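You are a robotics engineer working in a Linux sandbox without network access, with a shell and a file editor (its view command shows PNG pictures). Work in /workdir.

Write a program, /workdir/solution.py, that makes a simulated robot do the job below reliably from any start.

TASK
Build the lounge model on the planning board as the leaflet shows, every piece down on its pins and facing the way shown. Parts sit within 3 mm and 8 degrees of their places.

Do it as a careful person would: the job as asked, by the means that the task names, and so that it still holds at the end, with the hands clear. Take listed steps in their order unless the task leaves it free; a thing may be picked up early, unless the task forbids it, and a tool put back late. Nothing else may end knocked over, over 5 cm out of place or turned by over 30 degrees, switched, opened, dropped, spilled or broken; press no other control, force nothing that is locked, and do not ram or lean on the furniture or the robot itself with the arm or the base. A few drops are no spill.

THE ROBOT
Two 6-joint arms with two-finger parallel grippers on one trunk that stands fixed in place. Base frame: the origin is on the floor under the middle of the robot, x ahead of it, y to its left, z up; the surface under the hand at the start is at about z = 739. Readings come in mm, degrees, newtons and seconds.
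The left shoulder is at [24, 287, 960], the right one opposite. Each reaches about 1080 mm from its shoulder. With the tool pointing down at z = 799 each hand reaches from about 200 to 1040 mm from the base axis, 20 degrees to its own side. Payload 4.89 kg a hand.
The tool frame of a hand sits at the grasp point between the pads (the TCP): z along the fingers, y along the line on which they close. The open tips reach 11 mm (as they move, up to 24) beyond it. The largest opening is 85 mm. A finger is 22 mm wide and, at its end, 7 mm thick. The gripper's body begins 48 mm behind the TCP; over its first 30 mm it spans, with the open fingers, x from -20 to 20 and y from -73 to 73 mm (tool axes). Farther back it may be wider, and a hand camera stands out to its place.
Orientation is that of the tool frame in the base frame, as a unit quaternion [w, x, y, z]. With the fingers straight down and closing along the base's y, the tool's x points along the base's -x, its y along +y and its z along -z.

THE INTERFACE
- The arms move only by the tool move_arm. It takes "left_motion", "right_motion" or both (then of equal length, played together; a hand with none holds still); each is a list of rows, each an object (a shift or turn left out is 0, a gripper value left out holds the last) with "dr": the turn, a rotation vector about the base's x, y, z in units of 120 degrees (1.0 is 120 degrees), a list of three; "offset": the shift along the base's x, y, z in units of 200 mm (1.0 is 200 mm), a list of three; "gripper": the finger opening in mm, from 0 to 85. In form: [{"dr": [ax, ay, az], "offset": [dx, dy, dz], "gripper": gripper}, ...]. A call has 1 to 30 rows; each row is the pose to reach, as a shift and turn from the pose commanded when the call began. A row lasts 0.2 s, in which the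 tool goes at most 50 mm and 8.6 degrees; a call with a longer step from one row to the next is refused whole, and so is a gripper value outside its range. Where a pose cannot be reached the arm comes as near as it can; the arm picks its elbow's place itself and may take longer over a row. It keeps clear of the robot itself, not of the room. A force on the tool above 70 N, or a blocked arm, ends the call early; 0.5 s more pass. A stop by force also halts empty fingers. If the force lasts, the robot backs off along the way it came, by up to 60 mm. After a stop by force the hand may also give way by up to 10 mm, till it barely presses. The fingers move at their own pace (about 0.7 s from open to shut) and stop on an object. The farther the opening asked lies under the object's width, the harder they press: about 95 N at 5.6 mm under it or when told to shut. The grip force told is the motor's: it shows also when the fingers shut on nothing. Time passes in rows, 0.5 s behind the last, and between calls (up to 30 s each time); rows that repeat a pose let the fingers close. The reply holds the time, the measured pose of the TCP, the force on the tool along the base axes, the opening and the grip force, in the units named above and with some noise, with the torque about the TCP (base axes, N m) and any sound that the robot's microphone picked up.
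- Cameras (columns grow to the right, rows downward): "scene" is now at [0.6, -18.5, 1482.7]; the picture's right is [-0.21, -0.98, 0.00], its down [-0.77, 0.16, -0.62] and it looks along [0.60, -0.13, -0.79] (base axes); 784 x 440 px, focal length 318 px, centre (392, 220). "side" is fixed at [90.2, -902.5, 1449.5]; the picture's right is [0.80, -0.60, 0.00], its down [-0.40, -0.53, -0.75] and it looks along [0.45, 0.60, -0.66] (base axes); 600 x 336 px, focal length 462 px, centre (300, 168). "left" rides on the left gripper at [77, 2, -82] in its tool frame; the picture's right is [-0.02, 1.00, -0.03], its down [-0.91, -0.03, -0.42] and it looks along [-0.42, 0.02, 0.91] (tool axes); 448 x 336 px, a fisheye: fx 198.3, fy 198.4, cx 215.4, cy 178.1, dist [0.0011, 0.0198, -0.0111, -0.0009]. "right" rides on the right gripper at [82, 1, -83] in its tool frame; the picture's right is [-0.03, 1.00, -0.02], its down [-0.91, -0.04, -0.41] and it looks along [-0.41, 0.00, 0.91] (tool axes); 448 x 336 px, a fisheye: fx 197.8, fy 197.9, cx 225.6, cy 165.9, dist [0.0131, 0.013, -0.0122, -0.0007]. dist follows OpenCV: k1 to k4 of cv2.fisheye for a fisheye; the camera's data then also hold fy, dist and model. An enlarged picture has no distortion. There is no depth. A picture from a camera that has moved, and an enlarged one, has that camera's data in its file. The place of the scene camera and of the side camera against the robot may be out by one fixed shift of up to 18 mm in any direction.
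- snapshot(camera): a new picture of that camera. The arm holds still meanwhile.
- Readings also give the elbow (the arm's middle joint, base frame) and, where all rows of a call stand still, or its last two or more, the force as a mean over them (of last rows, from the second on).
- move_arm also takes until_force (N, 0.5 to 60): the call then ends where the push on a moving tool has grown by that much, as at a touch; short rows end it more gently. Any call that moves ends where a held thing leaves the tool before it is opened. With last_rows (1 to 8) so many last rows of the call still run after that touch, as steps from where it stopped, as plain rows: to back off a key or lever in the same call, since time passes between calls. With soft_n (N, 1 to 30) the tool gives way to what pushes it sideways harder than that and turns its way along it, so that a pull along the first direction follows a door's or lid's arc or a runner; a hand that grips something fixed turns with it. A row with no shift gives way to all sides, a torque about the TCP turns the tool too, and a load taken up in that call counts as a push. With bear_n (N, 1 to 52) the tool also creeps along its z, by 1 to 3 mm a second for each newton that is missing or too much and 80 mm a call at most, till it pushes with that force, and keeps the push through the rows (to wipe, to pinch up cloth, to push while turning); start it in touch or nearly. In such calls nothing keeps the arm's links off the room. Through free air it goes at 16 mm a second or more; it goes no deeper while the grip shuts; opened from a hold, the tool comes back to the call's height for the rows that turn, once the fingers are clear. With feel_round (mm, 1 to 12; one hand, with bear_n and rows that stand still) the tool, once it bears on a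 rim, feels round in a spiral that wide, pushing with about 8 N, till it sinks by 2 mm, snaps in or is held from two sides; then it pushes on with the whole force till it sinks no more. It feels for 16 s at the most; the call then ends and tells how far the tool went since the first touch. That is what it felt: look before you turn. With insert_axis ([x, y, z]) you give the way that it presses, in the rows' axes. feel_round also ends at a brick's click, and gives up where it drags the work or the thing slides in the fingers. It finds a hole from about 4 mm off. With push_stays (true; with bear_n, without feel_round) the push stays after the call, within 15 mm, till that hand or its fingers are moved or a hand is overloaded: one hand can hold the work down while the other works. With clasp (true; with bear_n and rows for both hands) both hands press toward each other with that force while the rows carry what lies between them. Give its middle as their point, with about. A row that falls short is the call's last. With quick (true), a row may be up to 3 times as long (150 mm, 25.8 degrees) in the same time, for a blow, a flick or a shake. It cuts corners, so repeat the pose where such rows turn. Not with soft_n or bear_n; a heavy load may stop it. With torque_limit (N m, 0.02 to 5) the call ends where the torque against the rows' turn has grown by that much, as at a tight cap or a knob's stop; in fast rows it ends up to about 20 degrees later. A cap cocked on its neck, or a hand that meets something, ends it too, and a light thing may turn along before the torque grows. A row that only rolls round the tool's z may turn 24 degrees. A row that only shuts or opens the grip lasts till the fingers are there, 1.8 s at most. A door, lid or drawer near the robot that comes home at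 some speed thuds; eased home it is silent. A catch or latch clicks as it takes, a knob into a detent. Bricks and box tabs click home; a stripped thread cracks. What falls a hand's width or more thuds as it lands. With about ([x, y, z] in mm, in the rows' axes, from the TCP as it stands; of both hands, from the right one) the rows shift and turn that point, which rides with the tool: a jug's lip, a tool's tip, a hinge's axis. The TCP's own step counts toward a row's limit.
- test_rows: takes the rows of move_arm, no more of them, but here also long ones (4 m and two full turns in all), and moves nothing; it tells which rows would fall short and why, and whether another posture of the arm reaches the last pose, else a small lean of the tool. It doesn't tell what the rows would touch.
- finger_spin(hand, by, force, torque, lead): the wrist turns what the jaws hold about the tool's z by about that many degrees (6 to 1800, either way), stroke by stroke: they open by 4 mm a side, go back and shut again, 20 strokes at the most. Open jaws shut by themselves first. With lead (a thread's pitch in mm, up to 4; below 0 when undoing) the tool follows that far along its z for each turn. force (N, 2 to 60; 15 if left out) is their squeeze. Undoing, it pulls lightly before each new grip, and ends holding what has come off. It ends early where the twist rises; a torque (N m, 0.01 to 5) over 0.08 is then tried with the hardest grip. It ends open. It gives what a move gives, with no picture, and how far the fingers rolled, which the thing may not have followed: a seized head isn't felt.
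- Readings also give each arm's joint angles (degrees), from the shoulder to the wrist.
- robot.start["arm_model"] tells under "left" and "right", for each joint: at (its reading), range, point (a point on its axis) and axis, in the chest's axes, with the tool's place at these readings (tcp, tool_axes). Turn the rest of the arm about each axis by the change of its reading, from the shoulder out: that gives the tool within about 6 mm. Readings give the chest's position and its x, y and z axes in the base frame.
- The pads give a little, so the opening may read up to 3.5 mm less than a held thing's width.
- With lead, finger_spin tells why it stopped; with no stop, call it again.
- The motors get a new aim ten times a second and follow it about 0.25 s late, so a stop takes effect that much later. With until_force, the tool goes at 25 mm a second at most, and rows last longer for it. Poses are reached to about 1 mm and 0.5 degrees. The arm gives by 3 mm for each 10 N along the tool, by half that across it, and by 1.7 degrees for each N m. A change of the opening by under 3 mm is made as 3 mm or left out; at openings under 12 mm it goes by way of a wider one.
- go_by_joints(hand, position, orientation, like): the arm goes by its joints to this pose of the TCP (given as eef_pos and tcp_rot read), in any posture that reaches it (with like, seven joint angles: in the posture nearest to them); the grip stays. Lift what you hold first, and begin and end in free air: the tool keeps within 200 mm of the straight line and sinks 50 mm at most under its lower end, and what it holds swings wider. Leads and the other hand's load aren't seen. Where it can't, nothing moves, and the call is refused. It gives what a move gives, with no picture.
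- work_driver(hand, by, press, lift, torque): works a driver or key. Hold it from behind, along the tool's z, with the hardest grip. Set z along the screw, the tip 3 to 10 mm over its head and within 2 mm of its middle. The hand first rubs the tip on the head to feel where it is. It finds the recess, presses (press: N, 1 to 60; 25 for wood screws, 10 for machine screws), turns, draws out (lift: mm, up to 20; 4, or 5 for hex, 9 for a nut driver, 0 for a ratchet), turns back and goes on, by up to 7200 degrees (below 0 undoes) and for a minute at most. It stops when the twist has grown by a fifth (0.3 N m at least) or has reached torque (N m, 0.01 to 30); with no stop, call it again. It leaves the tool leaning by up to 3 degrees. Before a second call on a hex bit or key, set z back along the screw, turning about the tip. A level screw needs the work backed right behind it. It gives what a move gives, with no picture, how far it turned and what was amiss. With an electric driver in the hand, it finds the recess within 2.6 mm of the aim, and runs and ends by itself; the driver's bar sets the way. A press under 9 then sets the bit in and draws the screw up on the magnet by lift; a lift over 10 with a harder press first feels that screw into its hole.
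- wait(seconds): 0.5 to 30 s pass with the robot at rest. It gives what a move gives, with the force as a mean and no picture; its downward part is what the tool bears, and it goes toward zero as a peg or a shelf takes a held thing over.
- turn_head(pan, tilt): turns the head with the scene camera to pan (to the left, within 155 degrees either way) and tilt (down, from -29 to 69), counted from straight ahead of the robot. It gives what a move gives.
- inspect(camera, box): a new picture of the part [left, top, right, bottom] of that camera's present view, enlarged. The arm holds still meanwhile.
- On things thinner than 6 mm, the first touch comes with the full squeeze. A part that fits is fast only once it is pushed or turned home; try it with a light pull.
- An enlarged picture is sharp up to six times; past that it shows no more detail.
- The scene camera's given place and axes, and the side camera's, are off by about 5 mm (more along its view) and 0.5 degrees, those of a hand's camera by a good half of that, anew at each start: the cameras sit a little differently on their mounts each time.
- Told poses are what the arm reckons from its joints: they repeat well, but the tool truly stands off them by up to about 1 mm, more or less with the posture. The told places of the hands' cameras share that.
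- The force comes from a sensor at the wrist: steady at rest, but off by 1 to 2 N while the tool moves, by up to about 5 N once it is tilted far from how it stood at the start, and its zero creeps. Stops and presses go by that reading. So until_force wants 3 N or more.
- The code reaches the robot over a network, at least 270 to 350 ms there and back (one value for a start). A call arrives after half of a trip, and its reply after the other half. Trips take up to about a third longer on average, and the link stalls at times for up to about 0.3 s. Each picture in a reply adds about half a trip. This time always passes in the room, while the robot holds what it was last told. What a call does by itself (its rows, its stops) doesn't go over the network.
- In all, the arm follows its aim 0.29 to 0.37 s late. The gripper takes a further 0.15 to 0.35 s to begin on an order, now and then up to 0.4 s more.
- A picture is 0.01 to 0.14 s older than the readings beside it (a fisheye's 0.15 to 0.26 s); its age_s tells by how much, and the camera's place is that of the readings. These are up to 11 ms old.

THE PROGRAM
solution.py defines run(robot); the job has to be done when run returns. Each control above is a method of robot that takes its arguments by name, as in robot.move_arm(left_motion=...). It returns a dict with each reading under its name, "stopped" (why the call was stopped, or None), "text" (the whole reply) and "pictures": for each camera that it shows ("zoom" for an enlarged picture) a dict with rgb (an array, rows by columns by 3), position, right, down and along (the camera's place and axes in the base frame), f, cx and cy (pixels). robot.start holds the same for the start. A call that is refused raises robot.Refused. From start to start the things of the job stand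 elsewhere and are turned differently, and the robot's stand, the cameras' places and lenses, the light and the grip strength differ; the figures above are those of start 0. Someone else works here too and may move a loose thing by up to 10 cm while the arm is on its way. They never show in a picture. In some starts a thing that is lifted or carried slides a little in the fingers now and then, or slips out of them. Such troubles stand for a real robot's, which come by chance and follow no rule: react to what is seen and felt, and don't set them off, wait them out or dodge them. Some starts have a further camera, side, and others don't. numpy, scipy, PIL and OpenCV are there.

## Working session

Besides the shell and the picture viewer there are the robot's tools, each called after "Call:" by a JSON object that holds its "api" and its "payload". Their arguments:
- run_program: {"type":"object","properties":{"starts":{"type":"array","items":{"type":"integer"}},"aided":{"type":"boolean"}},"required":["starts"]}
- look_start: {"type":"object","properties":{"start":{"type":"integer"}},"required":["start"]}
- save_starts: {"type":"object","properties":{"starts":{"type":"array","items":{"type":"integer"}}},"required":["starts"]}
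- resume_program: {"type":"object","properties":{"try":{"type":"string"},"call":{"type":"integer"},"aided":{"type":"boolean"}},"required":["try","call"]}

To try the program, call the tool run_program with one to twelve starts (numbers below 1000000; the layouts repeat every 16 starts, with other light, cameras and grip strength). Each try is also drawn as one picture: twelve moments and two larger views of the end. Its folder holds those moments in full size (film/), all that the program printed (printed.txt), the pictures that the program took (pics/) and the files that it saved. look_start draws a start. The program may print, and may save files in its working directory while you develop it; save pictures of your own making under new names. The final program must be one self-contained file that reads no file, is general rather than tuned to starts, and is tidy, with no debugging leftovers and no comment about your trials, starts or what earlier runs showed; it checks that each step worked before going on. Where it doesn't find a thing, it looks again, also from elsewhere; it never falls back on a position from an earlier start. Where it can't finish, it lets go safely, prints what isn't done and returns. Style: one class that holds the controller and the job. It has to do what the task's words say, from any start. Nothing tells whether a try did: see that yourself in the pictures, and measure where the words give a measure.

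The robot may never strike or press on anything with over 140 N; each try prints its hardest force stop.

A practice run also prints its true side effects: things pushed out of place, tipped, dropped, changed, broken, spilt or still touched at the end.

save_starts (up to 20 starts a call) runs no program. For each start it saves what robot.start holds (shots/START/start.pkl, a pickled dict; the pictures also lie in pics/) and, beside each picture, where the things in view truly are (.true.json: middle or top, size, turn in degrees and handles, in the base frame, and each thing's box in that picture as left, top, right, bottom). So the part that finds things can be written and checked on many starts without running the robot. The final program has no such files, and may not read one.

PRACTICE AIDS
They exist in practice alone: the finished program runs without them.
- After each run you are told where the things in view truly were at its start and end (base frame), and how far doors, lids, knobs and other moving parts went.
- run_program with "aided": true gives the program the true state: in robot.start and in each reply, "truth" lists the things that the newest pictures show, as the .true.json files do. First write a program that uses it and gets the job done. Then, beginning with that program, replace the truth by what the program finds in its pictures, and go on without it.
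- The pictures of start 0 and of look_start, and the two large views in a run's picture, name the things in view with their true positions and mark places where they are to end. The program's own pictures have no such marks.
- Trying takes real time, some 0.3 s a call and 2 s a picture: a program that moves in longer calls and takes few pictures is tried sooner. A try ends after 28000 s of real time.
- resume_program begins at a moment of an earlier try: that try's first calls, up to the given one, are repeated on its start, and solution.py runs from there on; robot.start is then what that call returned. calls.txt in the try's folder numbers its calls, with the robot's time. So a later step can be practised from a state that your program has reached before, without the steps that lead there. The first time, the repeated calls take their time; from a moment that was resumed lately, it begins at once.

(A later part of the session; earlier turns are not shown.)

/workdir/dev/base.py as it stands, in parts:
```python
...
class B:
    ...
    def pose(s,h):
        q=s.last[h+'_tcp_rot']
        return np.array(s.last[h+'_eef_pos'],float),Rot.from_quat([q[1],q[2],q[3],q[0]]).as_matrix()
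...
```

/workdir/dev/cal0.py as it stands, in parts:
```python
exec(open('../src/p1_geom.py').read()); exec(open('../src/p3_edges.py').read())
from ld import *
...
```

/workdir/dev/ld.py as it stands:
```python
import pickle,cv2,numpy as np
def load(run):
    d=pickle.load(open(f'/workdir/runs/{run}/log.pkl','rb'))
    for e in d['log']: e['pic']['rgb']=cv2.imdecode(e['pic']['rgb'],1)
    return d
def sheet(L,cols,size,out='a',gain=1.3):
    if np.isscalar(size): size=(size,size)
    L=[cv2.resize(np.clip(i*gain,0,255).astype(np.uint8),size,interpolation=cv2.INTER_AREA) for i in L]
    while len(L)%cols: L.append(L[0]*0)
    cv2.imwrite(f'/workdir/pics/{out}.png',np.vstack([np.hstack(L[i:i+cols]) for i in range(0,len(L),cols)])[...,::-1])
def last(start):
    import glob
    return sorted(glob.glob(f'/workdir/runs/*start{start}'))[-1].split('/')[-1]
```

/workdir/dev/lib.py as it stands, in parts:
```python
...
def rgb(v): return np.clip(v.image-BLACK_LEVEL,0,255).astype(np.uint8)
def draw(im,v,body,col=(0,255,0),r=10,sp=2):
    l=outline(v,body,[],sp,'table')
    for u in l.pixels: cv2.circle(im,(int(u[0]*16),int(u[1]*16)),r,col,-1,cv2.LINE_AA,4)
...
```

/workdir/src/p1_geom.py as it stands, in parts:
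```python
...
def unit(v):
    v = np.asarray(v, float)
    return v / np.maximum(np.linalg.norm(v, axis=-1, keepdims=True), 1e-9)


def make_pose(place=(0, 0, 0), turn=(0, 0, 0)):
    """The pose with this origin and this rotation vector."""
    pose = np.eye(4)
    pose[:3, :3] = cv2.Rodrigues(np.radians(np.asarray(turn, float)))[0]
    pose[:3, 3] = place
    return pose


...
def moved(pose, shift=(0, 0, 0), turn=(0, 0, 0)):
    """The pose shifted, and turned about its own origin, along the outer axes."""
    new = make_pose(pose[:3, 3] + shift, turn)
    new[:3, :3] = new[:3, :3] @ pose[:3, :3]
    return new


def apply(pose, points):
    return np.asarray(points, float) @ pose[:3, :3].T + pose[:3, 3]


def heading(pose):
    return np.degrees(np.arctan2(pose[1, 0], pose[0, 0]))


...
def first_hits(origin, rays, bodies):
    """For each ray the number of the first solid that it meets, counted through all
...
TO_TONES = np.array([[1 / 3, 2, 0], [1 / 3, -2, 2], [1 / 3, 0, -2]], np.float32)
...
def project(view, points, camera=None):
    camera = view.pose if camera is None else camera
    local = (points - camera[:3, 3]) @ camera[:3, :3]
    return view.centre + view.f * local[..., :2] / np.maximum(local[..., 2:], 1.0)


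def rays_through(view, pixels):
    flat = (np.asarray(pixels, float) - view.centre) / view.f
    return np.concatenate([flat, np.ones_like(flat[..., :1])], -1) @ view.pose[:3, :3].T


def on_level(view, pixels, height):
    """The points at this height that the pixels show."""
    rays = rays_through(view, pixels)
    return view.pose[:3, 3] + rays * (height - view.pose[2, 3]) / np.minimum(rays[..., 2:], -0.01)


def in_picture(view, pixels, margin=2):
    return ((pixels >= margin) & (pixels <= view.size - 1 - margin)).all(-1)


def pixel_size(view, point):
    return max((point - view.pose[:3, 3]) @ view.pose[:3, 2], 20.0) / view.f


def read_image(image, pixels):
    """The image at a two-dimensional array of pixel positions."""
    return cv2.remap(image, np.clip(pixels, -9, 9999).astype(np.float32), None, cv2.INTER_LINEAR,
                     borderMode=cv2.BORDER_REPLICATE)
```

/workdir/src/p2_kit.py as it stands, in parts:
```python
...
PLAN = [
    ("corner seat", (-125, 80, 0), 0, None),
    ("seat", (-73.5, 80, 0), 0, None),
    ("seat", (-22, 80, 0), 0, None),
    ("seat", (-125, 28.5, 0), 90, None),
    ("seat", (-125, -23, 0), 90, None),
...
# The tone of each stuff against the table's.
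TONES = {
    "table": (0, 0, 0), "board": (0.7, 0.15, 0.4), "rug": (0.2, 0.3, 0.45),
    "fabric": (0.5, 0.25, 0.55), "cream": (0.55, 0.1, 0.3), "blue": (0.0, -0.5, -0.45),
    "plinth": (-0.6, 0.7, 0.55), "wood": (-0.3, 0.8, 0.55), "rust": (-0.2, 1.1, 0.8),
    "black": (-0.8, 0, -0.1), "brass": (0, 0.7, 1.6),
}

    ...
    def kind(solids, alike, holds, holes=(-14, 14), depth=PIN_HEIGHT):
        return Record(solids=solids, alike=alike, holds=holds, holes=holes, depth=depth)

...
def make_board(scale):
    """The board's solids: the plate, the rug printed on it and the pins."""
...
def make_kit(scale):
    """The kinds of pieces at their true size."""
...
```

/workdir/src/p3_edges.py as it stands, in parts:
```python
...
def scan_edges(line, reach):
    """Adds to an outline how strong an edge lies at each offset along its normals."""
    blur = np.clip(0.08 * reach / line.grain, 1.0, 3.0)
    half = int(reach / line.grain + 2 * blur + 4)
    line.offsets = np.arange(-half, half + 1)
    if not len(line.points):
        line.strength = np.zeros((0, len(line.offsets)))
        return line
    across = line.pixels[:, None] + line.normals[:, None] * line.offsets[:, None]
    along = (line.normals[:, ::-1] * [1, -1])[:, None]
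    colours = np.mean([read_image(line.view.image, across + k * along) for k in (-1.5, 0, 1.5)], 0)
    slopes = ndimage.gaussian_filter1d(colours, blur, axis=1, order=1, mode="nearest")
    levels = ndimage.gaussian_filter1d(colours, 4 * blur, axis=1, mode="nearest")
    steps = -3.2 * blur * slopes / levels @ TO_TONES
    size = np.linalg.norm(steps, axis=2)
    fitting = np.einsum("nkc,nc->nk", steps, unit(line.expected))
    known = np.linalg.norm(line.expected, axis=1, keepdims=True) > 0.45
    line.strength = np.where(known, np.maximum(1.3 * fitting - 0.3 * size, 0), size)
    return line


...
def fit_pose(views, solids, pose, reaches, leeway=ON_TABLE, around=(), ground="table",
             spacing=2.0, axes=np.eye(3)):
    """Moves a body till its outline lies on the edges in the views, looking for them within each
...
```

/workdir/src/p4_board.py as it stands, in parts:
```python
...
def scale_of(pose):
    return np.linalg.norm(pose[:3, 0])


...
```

View /workdir/pics/a.png

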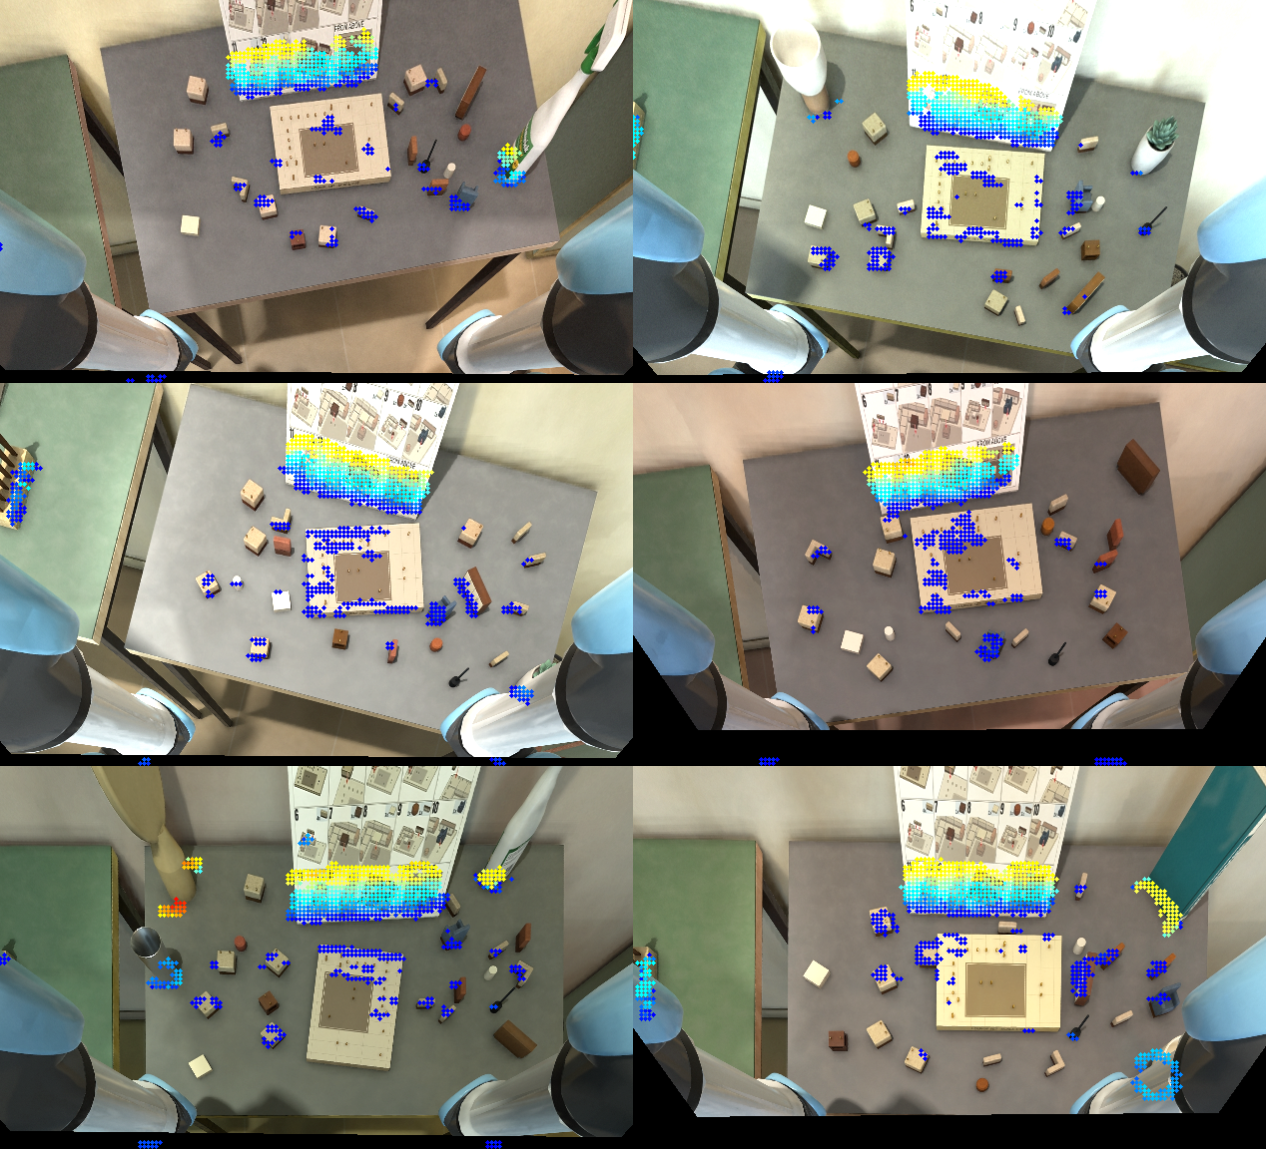

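```bash
cd /workdir/dev && cat >> lib.py <<'EOF'
def true_pose(t): return make_pose([*t['centre'][:2],t['foot_top_z'][0]],t['yaw']*Z)
EOF
cat > t6.py <<'EOF'
from lib import *
from collections import defaultdict
D=defaultdict(list); S=[]
for st in [*range(96,113),117]:
    pan,B,T=pickle.load(open(f'/tmp/pan{st}.pkl','rb'))[:3]; s=scale_of(B); kit=make_kit(s)
    tones=np.log(pan.image)@TO_TONES
    for t in T:
        if 'board' in t['name']: sol,P,r=make_board(s),B@np.diag([1/s]*3+[1]),260
        else: sol,P,r=kit[t['name'][6:]].solids,true_pose(t),60
        c=project(pan,P[:3,3]).astype(int); px=np.stack(np.meshgrid(np.arange(-r,r),np.arange(-r,r)),-1).reshape(-1,2)+c; px=px[in_picture(pan,px)]
        if len(px)<100: continue
        h=first_hits(pan.pose[:3,3],rays_through(pan,px),[(sol,P)]); tn=tones[px[:,1],px[:,0]]; bg=np.median(tn[h<0],0); D['table'].append(bg)
        st_=np.array([p.stuff for p in sol]+['t'])[h]
        for k in set(st_)-{'t'}:
            if (st_==k).sum()>10: D[k].append(np.median(tn[st_==k],0)-bg)
for k,v in D.items(): print(k,len(v),*np.percentile(v,[2,50,98],axis=0))
EOF
python3 t6.py; python3 -c "
from lib import *
S=[]
for st,c in((104,(760,-400)),(106,(650,-380)),(112,(680,-500)),(102,None),(110,(750,-400)),(111,(700,-480))):
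    pan,B,T=pickle.load(open(f'/tmp/pan{st}.pkl','rb'))[:3]
    u=project(pan,np.array([*(c or (650,-400)),750.])).astype(int); S.append(rgb(pan)[max(0,u[1]-160):u[1]+160,u[0]-220:u[0]+220])
sheet(S,3,(440,320))"
```

```text
table 288 [  4.37  -0.07   0.07] [  4.69   0.08   0.14] [  5.00   0.22   0.33]
brass 126 [ -0.49   0.15   0.18] [ -0.04   0.31   0.55] [  0.51   0.66   1.17]
rug 18 [ -0.19   0.14   0.21] [  0.02   0.21   0.29] [  0.17   0.28   0.51]
board 18 [  0.26   0.01   0.09] [  0.46   0.08   0.19] [  0.63   0.13   0.36]
plinth 180 [ -1.15   0.05  -0.00] [ -0.80   0.37   0.32] [  0.09   0.69   0.55]
fabric 180 [ -0.11   0.05   0.14] [  0.28   0.17   0.28] [  0.53   0.28   0.44]
cream 18 [  0.41  -0.01   0.11] [  0.51   0.07   0.16] [  0.67   0.15   0.32]
black 18 [ -1.12  -0.12  -0.23] [ -0.99  -0.06  -0.11] [ -0.36  -0.01  -0.02]
rust 36 [ -0.59   0.53   0.26] [ -0.36   0.74   0.47] [ -0.09   1.10   0.97]
wood 18 [ -0.54   0.31   0.26] [ -0.40   0.64   0.41] [ -0.28   0.79   0.79]
```

View /workdir/pics/a.png

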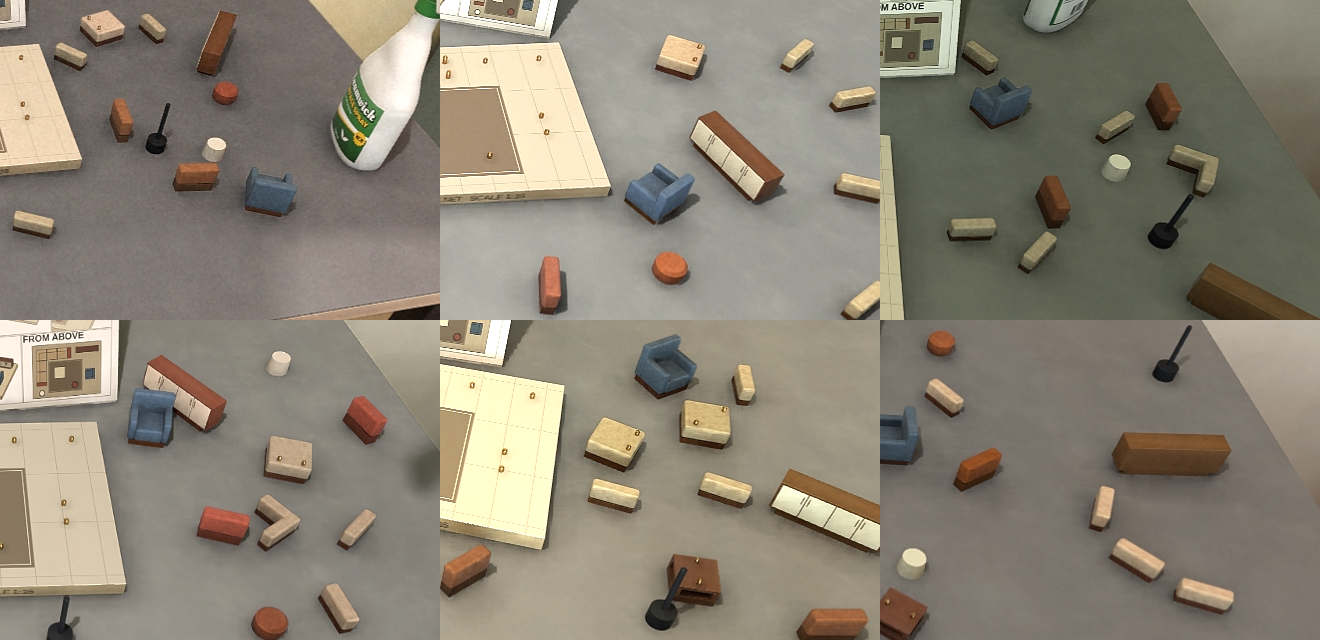

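```bash
cd /workdir && python3 - <<'EOF'
p='src/p2_kit.py'; s=open(p).read()
a=s.index('TONES = {'); b=s.index('}',a)
s=s[:a]+'''TONES = {
    "table": (0, 0, 0), "board": (0.46, 0.08, 0.2), "rug": (0.02, 0.21, 0.3),
    "fabric": (0.28, 0.17, 0.28), "cream": (0.5, 0.07, 0.16), "blue": (-0.25, -0.5, -0.5),
    "plinth": (-0.8, 0.37, 0.32), "wood": (-0.4, 0.6, 0.42), "rust": (-0.25, 0.8, 0.5),
    "black": (-1.0, -0.06, -0.11), "brass": (-0.1, 0.35, 0.75),
'''+s[b:]
open(p,'w').write(s)
p='src/p3_edges.py'; s=open(p).read()
s=s.replace('keepdims=True) > 0.45','keepdims=True) > 0.35'); open(p,'w').write(s)
EOF
cat > src/p5_search.py <<'EOF'
# ------------------------------------------------------------------ finding pieces


def cropped(view, point, radius, grain):
    """The part of a view around a point, with pixels of this size there."""
    zoom = pixel_size(view, point) / grain
    size = np.full(2, int(2 * radius / grain))
    corner = project(view, point) - size / 2 / zoom
    fine = (np.stack(np.meshgrid(*map(np.arange, 3 * size)), -1) - 1) / 3
    image = cv2.resize(read_image(view.image, corner + fine / zoom), size, interpolation=cv2.INTER_AREA)
    return Record(**{**vars(view), "image": image, "size": size, "f": view.f * zoom,
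                     "centre": (view.centre - corner) * zoom, "edges": edge_pattern(np.log(image) @ TO_TONES)})


def edge_pattern(tones):
    """The slopes of the tones across and down, with all clear edges made equally strong."""
    smooth = cv2.GaussianBlur(tones * np.float32((0.7, 1, 1)), None, 0.8)
    slopes = np.array([cv2.Sobel(smooth, -1, 1, 0), cv2.Sobel(smooth, -1, 0, 1)]) / 8
    energy = cv2.GaussianBlur((slopes ** 2).sum((0, 3)), None, 1.0)
    return slopes / np.sqrt(energy + 0.03 ** 2)[..., None]


def likeness(crop, solids, pose, reach, ground="table"):
    """How like the body the crop looks at best, up to 1, when the body is slid by up to reach;
    and the pose where it does."""
    pixels = project(crop, apply(pose, np.concatenate([part.points for part in solids])))
    low, high = pixels.min(0).astype(int) - 3, pixels.max(0).astype(int) + 5
    if (high - low > crop.size).any():
        return 0, pose
    grid = np.stack(np.meshgrid(*map(np.arange, low, high)), -1)
    hits = first_hits(crop.pose[:3, 3], rays_through(crop, grid.reshape(-1, 2)), [(solids, pose)])
    hits = hits.reshape(grid.shape[:2])
    pattern = edge_pattern(np.float32([TONES[part.stuff] for part in solids] + [TONES[ground]])[hits])
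    covered = cv2.dilate(np.float32(hits >= 0), np.ones((3, 3)), iterations=2)
    product = sum(cv2.matchTemplate(seen, drawn, cv2.TM_CCORR) for seen, drawn in zip(crop.edges, pattern))
    energy = cv2.matchTemplate((crop.edges ** 2).sum((0, 3)), covered, cv2.TM_CCORR)
    shifts = np.stack(np.meshgrid(*map(np.arange, product.shape[::-1])), -1) - low
    scores = 2 * product / (energy + (pattern ** 2).sum())
    scores[np.linalg.norm(shifts, axis=2) * pixel_size(crop, pose[:3, 3]) > reach] = 0
    middle = apply(pose, solids[-1].middle)
    found = on_level(crop, project(crop, middle) + shifts.reshape(-1, 2)[scores.argmax()], middle[2])
    return float(scores.max()), moved(pose, found - middle)


def specks(view, table, known):
    """Places on the table where something small stands out from it, each with its tone.
    The known bodies are left out."""
    grain = 2.5
    zoom = min(pixel_size(view, on_level(view, view.size / 2, table)) / grain, 1)
    tones = np.log(cv2.resize(view.image, None, fx=zoom, fy=zoom, interpolation=cv2.INTER_AREA)) @ TO_TONES
    pixels = (np.stack(np.meshgrid(*map(np.arange, tones.shape[1::-1])), -1) + 0.5) / zoom - 0.5
    unknown = first_hits(view.pose[:3, 3], rays_through(view, pixels.reshape(-1, 2)), [*known, *view.screens]) < 0
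    unknown = unknown.reshape(tones.shape[:2])
    thinned = np.where(unknown[..., None], tones, np.nan)[::4, ::4]
    windows = np.lib.stride_tricks.sliding_window_view(np.pad(thinned, ((9, 9), (9, 9), (0, 0)), "reflect"), (19, 19), (0, 1))
    ground = np.ma.median(np.ma.masked_invalid(windows[..., ::2, ::2]), (3, 4)).filled(0)
    tones = cv2.GaussianBlur(tones - cv2.resize(np.float32(ground), tones.shape[1::-1]), None, 0.7)
    odd = (tones[..., 0] > 0.2) | (tones[..., 0] < -0.6) | (np.hypot(tones[..., 1], tones[..., 2]) > 0.15)
    depth = ndimage.distance_transform_edt(odd & unknown) * grain
    depth[cv2.blur(np.float32(odd & unknown), (50, 50)) > 0.65] = 0
    found = []
    while depth.max() > 4:
        row, column = np.unravel_index(depth.argmax(), depth.shape)
        tone = np.median(tones[max(row - 2, 0):row + 3, max(column - 2, 0):column + 3], (0, 1))
        found.append((on_level(view, pixels[row, column], table + 15), tone))
        cv2.circle(depth, (int(column), int(row)), int(max(1.5 * depth.max(), 28) / grain), 0, -1)
    return found


def guesses(view, kind, point, level, reach, rests, ground="table"):
    """The likeliest poses, with their likeness, of a piece that rests on that level near the point."""
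    crop = cropped(view, point, 1.4 * kind.radius + reach + 8, np.clip(kind.radius / 22, 1.3, 2.2))
    found = []
    for rest in rests:
        upright = rest[2, 2] > 0.99
        for turn in np.arange(0, 360 / (kind.alike or 360) if upright else 360, 10 if kind.radius > 50 else 15):
            pose = make_pose((0, 0, level), turn * Z) @ rest
            middle = apply(pose, kind.middle)
            pose = moved(pose, on_level(view, project(view, point), middle[2]) - middle)
            found.append(likeness(crop, kind.solids, pose, reach, ground))
    return sorted(found, key=lambda guess: -guess[0])


EOF
cd dev && cat > t7.py <<'EOF'
from lib import *
from collections import Counter
S=[]
for st in map(int,sys.argv[1:]):
    pan,B,T=pickle.load(open(f'/tmp/pan{st}.pkl','rb'))[:3]; s=scale_of(B); kit=make_kit(s); z=B[2,3]-20*s
    board=(make_board(s),B@np.diag([1/s]*3+[1])); t=time.time()
    sp=[(p,tn) for p,tn in specks(pan,z,[(board[0][:1],board[1])]) if 230<p[0]<1150 and abs(p[1])<780]; t1=time.time()-t
    im=rgb(pan).copy(); C=[]
    for p,tn in sp:
        cv2.circle(im,project(pan,p).astype(int),4,(255,0,255),-1)
        for k in kit.values():
            if max(unit(TONES[q.stuff])@unit(tn) for q in k.solids if q.stuff not in('brass','plinth'))<0.5: continue
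            sc,P=guesses(pan,k,p,z,max(25,.7*k.radius),[np.eye(4)])[0]
            if sc<.3: continue
            f=fit_pose([pan],k.solids,P,(4,2),around=[board],spacing=2.5)
            lk=likeness(cropped(pan,apply(f.pose,k.middle),1.4*k.radius+10,1.0),k.solids,f.pose,1.5)[0]
            C.append((lk,sc,f.support,k,f.pose))
    C.sort(key=lambda c:-c[0]); need=Counter(n for n,*_ in PLAN); got=[]; msg=[]
    for lk,sc,su,k,P in C:
        clash=[g for g in got if np.linalg.norm((g[4]-P)[:2,3])<.5*(k.radius+g[3].radius)]
        if clash:
            if clash[0][3] is not k and 'seat' not in k.name+'' and lk>clash[0][0]-.08: msg.append('%s %.2f~%s %.2f'%(clash[0][3].name,clash[0][0],k.name,lk))
            continue
        if not need[k.name]:
            if lk>.42: msg.append('extra %s %.2f %.2f'%(k.name,lk,su))
            continue
        need[k.name]-=1; got.append((lk,sc,su,k,P)); draw(im,pan,(k.solids,P))
    errs=[]
    for t_ in T[1:]:
        k=kit[t_['name'][6:]]; G=[g for g in got if g[3] is k]
        g=min(G,key=lambda g:np.linalg.norm(g[4][:2,3]-t_['centre'][:2]),default=None)
        d=np.linalg.norm(g[4][:2,3]-t_['centre'][:2]) if g else 999; per=360/(k.alike or 3600); a=abs((heading(g[4])-t_['yaw']+per/2)%per-per/2) if g else 0
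        if d>6 or a>8: msg.append('BAD %s %.0f %.0f'%(k.name,d,a))
        else: errs.append((d,a))
    print(st,len(sp),'%.1f %.1f'%(t1,time.time()-t),'err',np.max(errs,0),'low',[(g[3].name,round(g[0],2),round(float(g[2]),2)) for g in got[-3:]],dict(+need),msg,flush=True)
    cv2.imwrite(f'/tmp/det{st}.png',im[...,::-1])
EOF
export OMP_NUM_THREADS=1 OPENBLAS_NUM_THREADS=1; (python3 t7.py 96 98 99 100 101 102 103 104 > /tmp/o1 & python3 t7.py 105 106 107 108 109 110 111 112 117 > /tmp/o2; wait); cat /tmp/o1 /tmp/o2
```

```text
Still running in the background as job /tmp/bash_jobs.1000/a60eb4973fca (pid 2933).
```

```bash
cat /tmp/o1 /tmp/o2; kill -- -$(cat /tmp/bash_jobs.1000/a60eb4973fca/pid)
```

```text
96 152 0.7 125.2 err [  1.64   1.45] low [('backrest', 0.62, 0.46), ('armrest', 0.61, 0.98), ('table top', 0.54, 0.32)] {} ['seat 0.67~corner backrest 0.60', 'backrest 0.62~table top 0.59', 'backrest 0.62~corner backrest 0.56', 'extra backrest 0.56 0.49', 'extra corner backrest 0.53 0.44', 'extra table top 0.51 0.32', 'extra backrest 0.51 0.41', 'extra table top 0.51 0.32', 'extra backrest 0.50 0.40', 'extra lamp stand 0.49 0.48', 'extra table top 0.49 0.31', 'extra lamp shade 0.49 0.36', 'extra table top 0.49 0.13', 'extra seat 0.48 0.41', 'extra corner seat 0.47 0.40', 'extra armrest 0.46 0.47', 'extra backrest 0.45 0.41', 'extra corner backrest 0.45 0.41', 'extra table top 0.45 0.47', 'extra table top 0.44 0.18', 'extra backrest 0.44 0.31', 'extra pouffe 0.44 0.33', 'extra corner backrest 0.43 0.38', 'extra lamp shade 0.43 0.23', 'extra armrest 0.42 0.37', 'extra armrest 0.42 0.37', 'extra armrest 0.42 0.29', 'extra lamp shade 0.42 0.38', 'extra backrest 0.42 0.35', 'extra lamp shade 0.42 0.44', 'BAD table top 728 37', 'BAD backrest 187 90']
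98 169 0.2 122.3 err [  2.95   0.57] low [('sideboard', 0.56, 0.82), ('armchair', 0.54, 0.99), ('backrest', 0.47, 0.76)] {} ['corner backrest 0.69~backrest 0.62', 'corner backrest 0.69~backrest 0.62', 'seat 0.64~backrest 0.60', 'seat 0.66~backrest 0.58', 'extra lamp stand 0.47 0.10', 'extra armrest 0.43 0.34', 'extra armrest 0.42 0.64', 'extra armrest 0.42 0.19']
99 149 0.2 115.3 err [  1.70   1.11] low [('armrest', 0.63, 1.0), ('sideboard', 0.6, 0.73), ('table frame', 0.58, 0.87)] {} ['corner backrest 0.72~backrest 0.67', 'sideboard 0.60~armrest 0.57', 'extra table top 0.54 0.31', 'sideboard 0.60~armrest 0.54', 'sideboard 0.60~armrest 0.54', 'extra pouffe 0.50 0.14', 'extra backrest 0.49 0.42', 'extra lamp shade 0.47 0.66', 'extra lamp shade 0.47 0.41', 'extra armrest 0.46 0.43', 'extra table top 0.45 0.32', 'extra table top 0.45 0.26', 'extra lamp shade 0.44 0.39', 'extra table top 0.44 0.47', 'extra lamp shade 0.43 0.36', 'extra lamp shade 0.43 0.26', 'extra corner backrest 0.43 0.36', 'extra backrest 0.43 0.37', 'extra lamp shade 0.43 0.57', 'extra lamp shade 0.43 0.21', 'extra lamp shade 0.43 0.27', 'extra table top 0.42 0.62', 'extra table top 0.42 0.47']
100 191 0.2 144.9 err [  2.78   2.65] low [('table top', 0.6, 0.52), ('table frame', 0.58, 0.99), ('corner backrest', 0.42, 0.4)] {} ['table top 0.60~backrest 0.54', 'extra backrest 0.51 0.60', 'extra backrest 0.51 0.58', 'extra armrest 0.49 0.31', 'extra armrest 0.47 0.59', 'extra armrest 0.47 0.59', 'extra table top 0.44 0.36', 'extra lamp shade 0.44 0.20', 'extra lamp shade 0.44 0.43', 'extra lamp shade 0.44 0.63', 'extra backrest 0.43 0.46', 'extra backrest 0.43 0.46', 'extra backrest 0.43 0.31', 'extra backrest 0.43 0.45', 'extra backrest 0.43 0.46', 'extra backrest 0.42 0.44', 'extra backrest 0.42 0.32', 'extra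 backrest 0.42 0.45', 'corner backrest 0.42~backrest 0.35', 'BAD corner backrest 901 169']
105 216 1.8 183.4 err [  3.11   0.82] low [('table top', 0.54, 0.73), ('armrest', 0.53, 1.0), ('table frame', 0.52, 0.92)] {} ['corner backrest 0.65~backrest 0.63', 'table top 0.54~backrest 0.52', 'table top 0.54~corner backrest 0.49', 'extra table top 0.47 0.52', 'extra table top 0.46 0.53', 'extra backrest 0.43 0.46', 'extra backrest 0.43 0.46', 'extra backrest 0.43 0.26']
106 179 0.5 145.5 err [  2.94   1.09] low [('table frame', 0.59, 0.83), ('lamp shade', 0.58, 0.4), ('backrest', 0.43, 0.13)] {} ['corner backrest 0.70~backrest 0.66', 'corner backrest 0.70~backrest 0.65', 'extra lamp shade 0.53 0.34', 'extra lamp shade 0.52 0.63', 'extra armrest 0.49 0.31', 'extra lamp shade 0.46 0.25', 'extra lamp shade 0.46 0.26', 'extra lamp stand 0.42 0.33', 'extra lamp shade 0.42 0.46', 'backrest 0.43~armrest 0.38', 'backrest 0.43~armrest 0.38', 'BAD backrest 90 29']
107 191 0.2 153.3 err [  4.87   1.49] low [('armrest', 0.58, 0.9), ('armrest', 0.53, 0.88), ('sideboard', 0.52, 0.77)] {} ['extra armrest 0.51 0.42', 'extra armrest 0.51 0.42', 'extra armrest 0.51 0.38', 'extra armrest 0.46 0.36', 'extra backrest 0.44 0.36', 'extra armrest 0.44 0.30', 'extra backrest 0.44 0.05', 'extra backrest 0.44 0.36', 'extra backrest 0.43 0.05']
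108 198 0.3 139.6 err [  3.10   1.53] low [('table frame', 0.52, 0.96), ('armrest', 0.52, 1.0), ('sideboard', 0.51, 0.74)] {} ['corner backrest 0.73~backrest 0.69', 'corner backrest 0.73~backrest 0.69', 'seat 0.69~corner backrest 0.63', 'extra lamp shade 0.48 0.32', 'extra lamp shade 0.43 0.28', 'extra armrest 0.42 0.38']
```

```bash
cd /workdir/dev && python3 -c "
from lib import *
sheet([cv2.imread(f'/tmp/det{s}.png')[...,::-1] for s in (106,100)],1,(1300,500),gain=1)"
```

```text
(no output)
```

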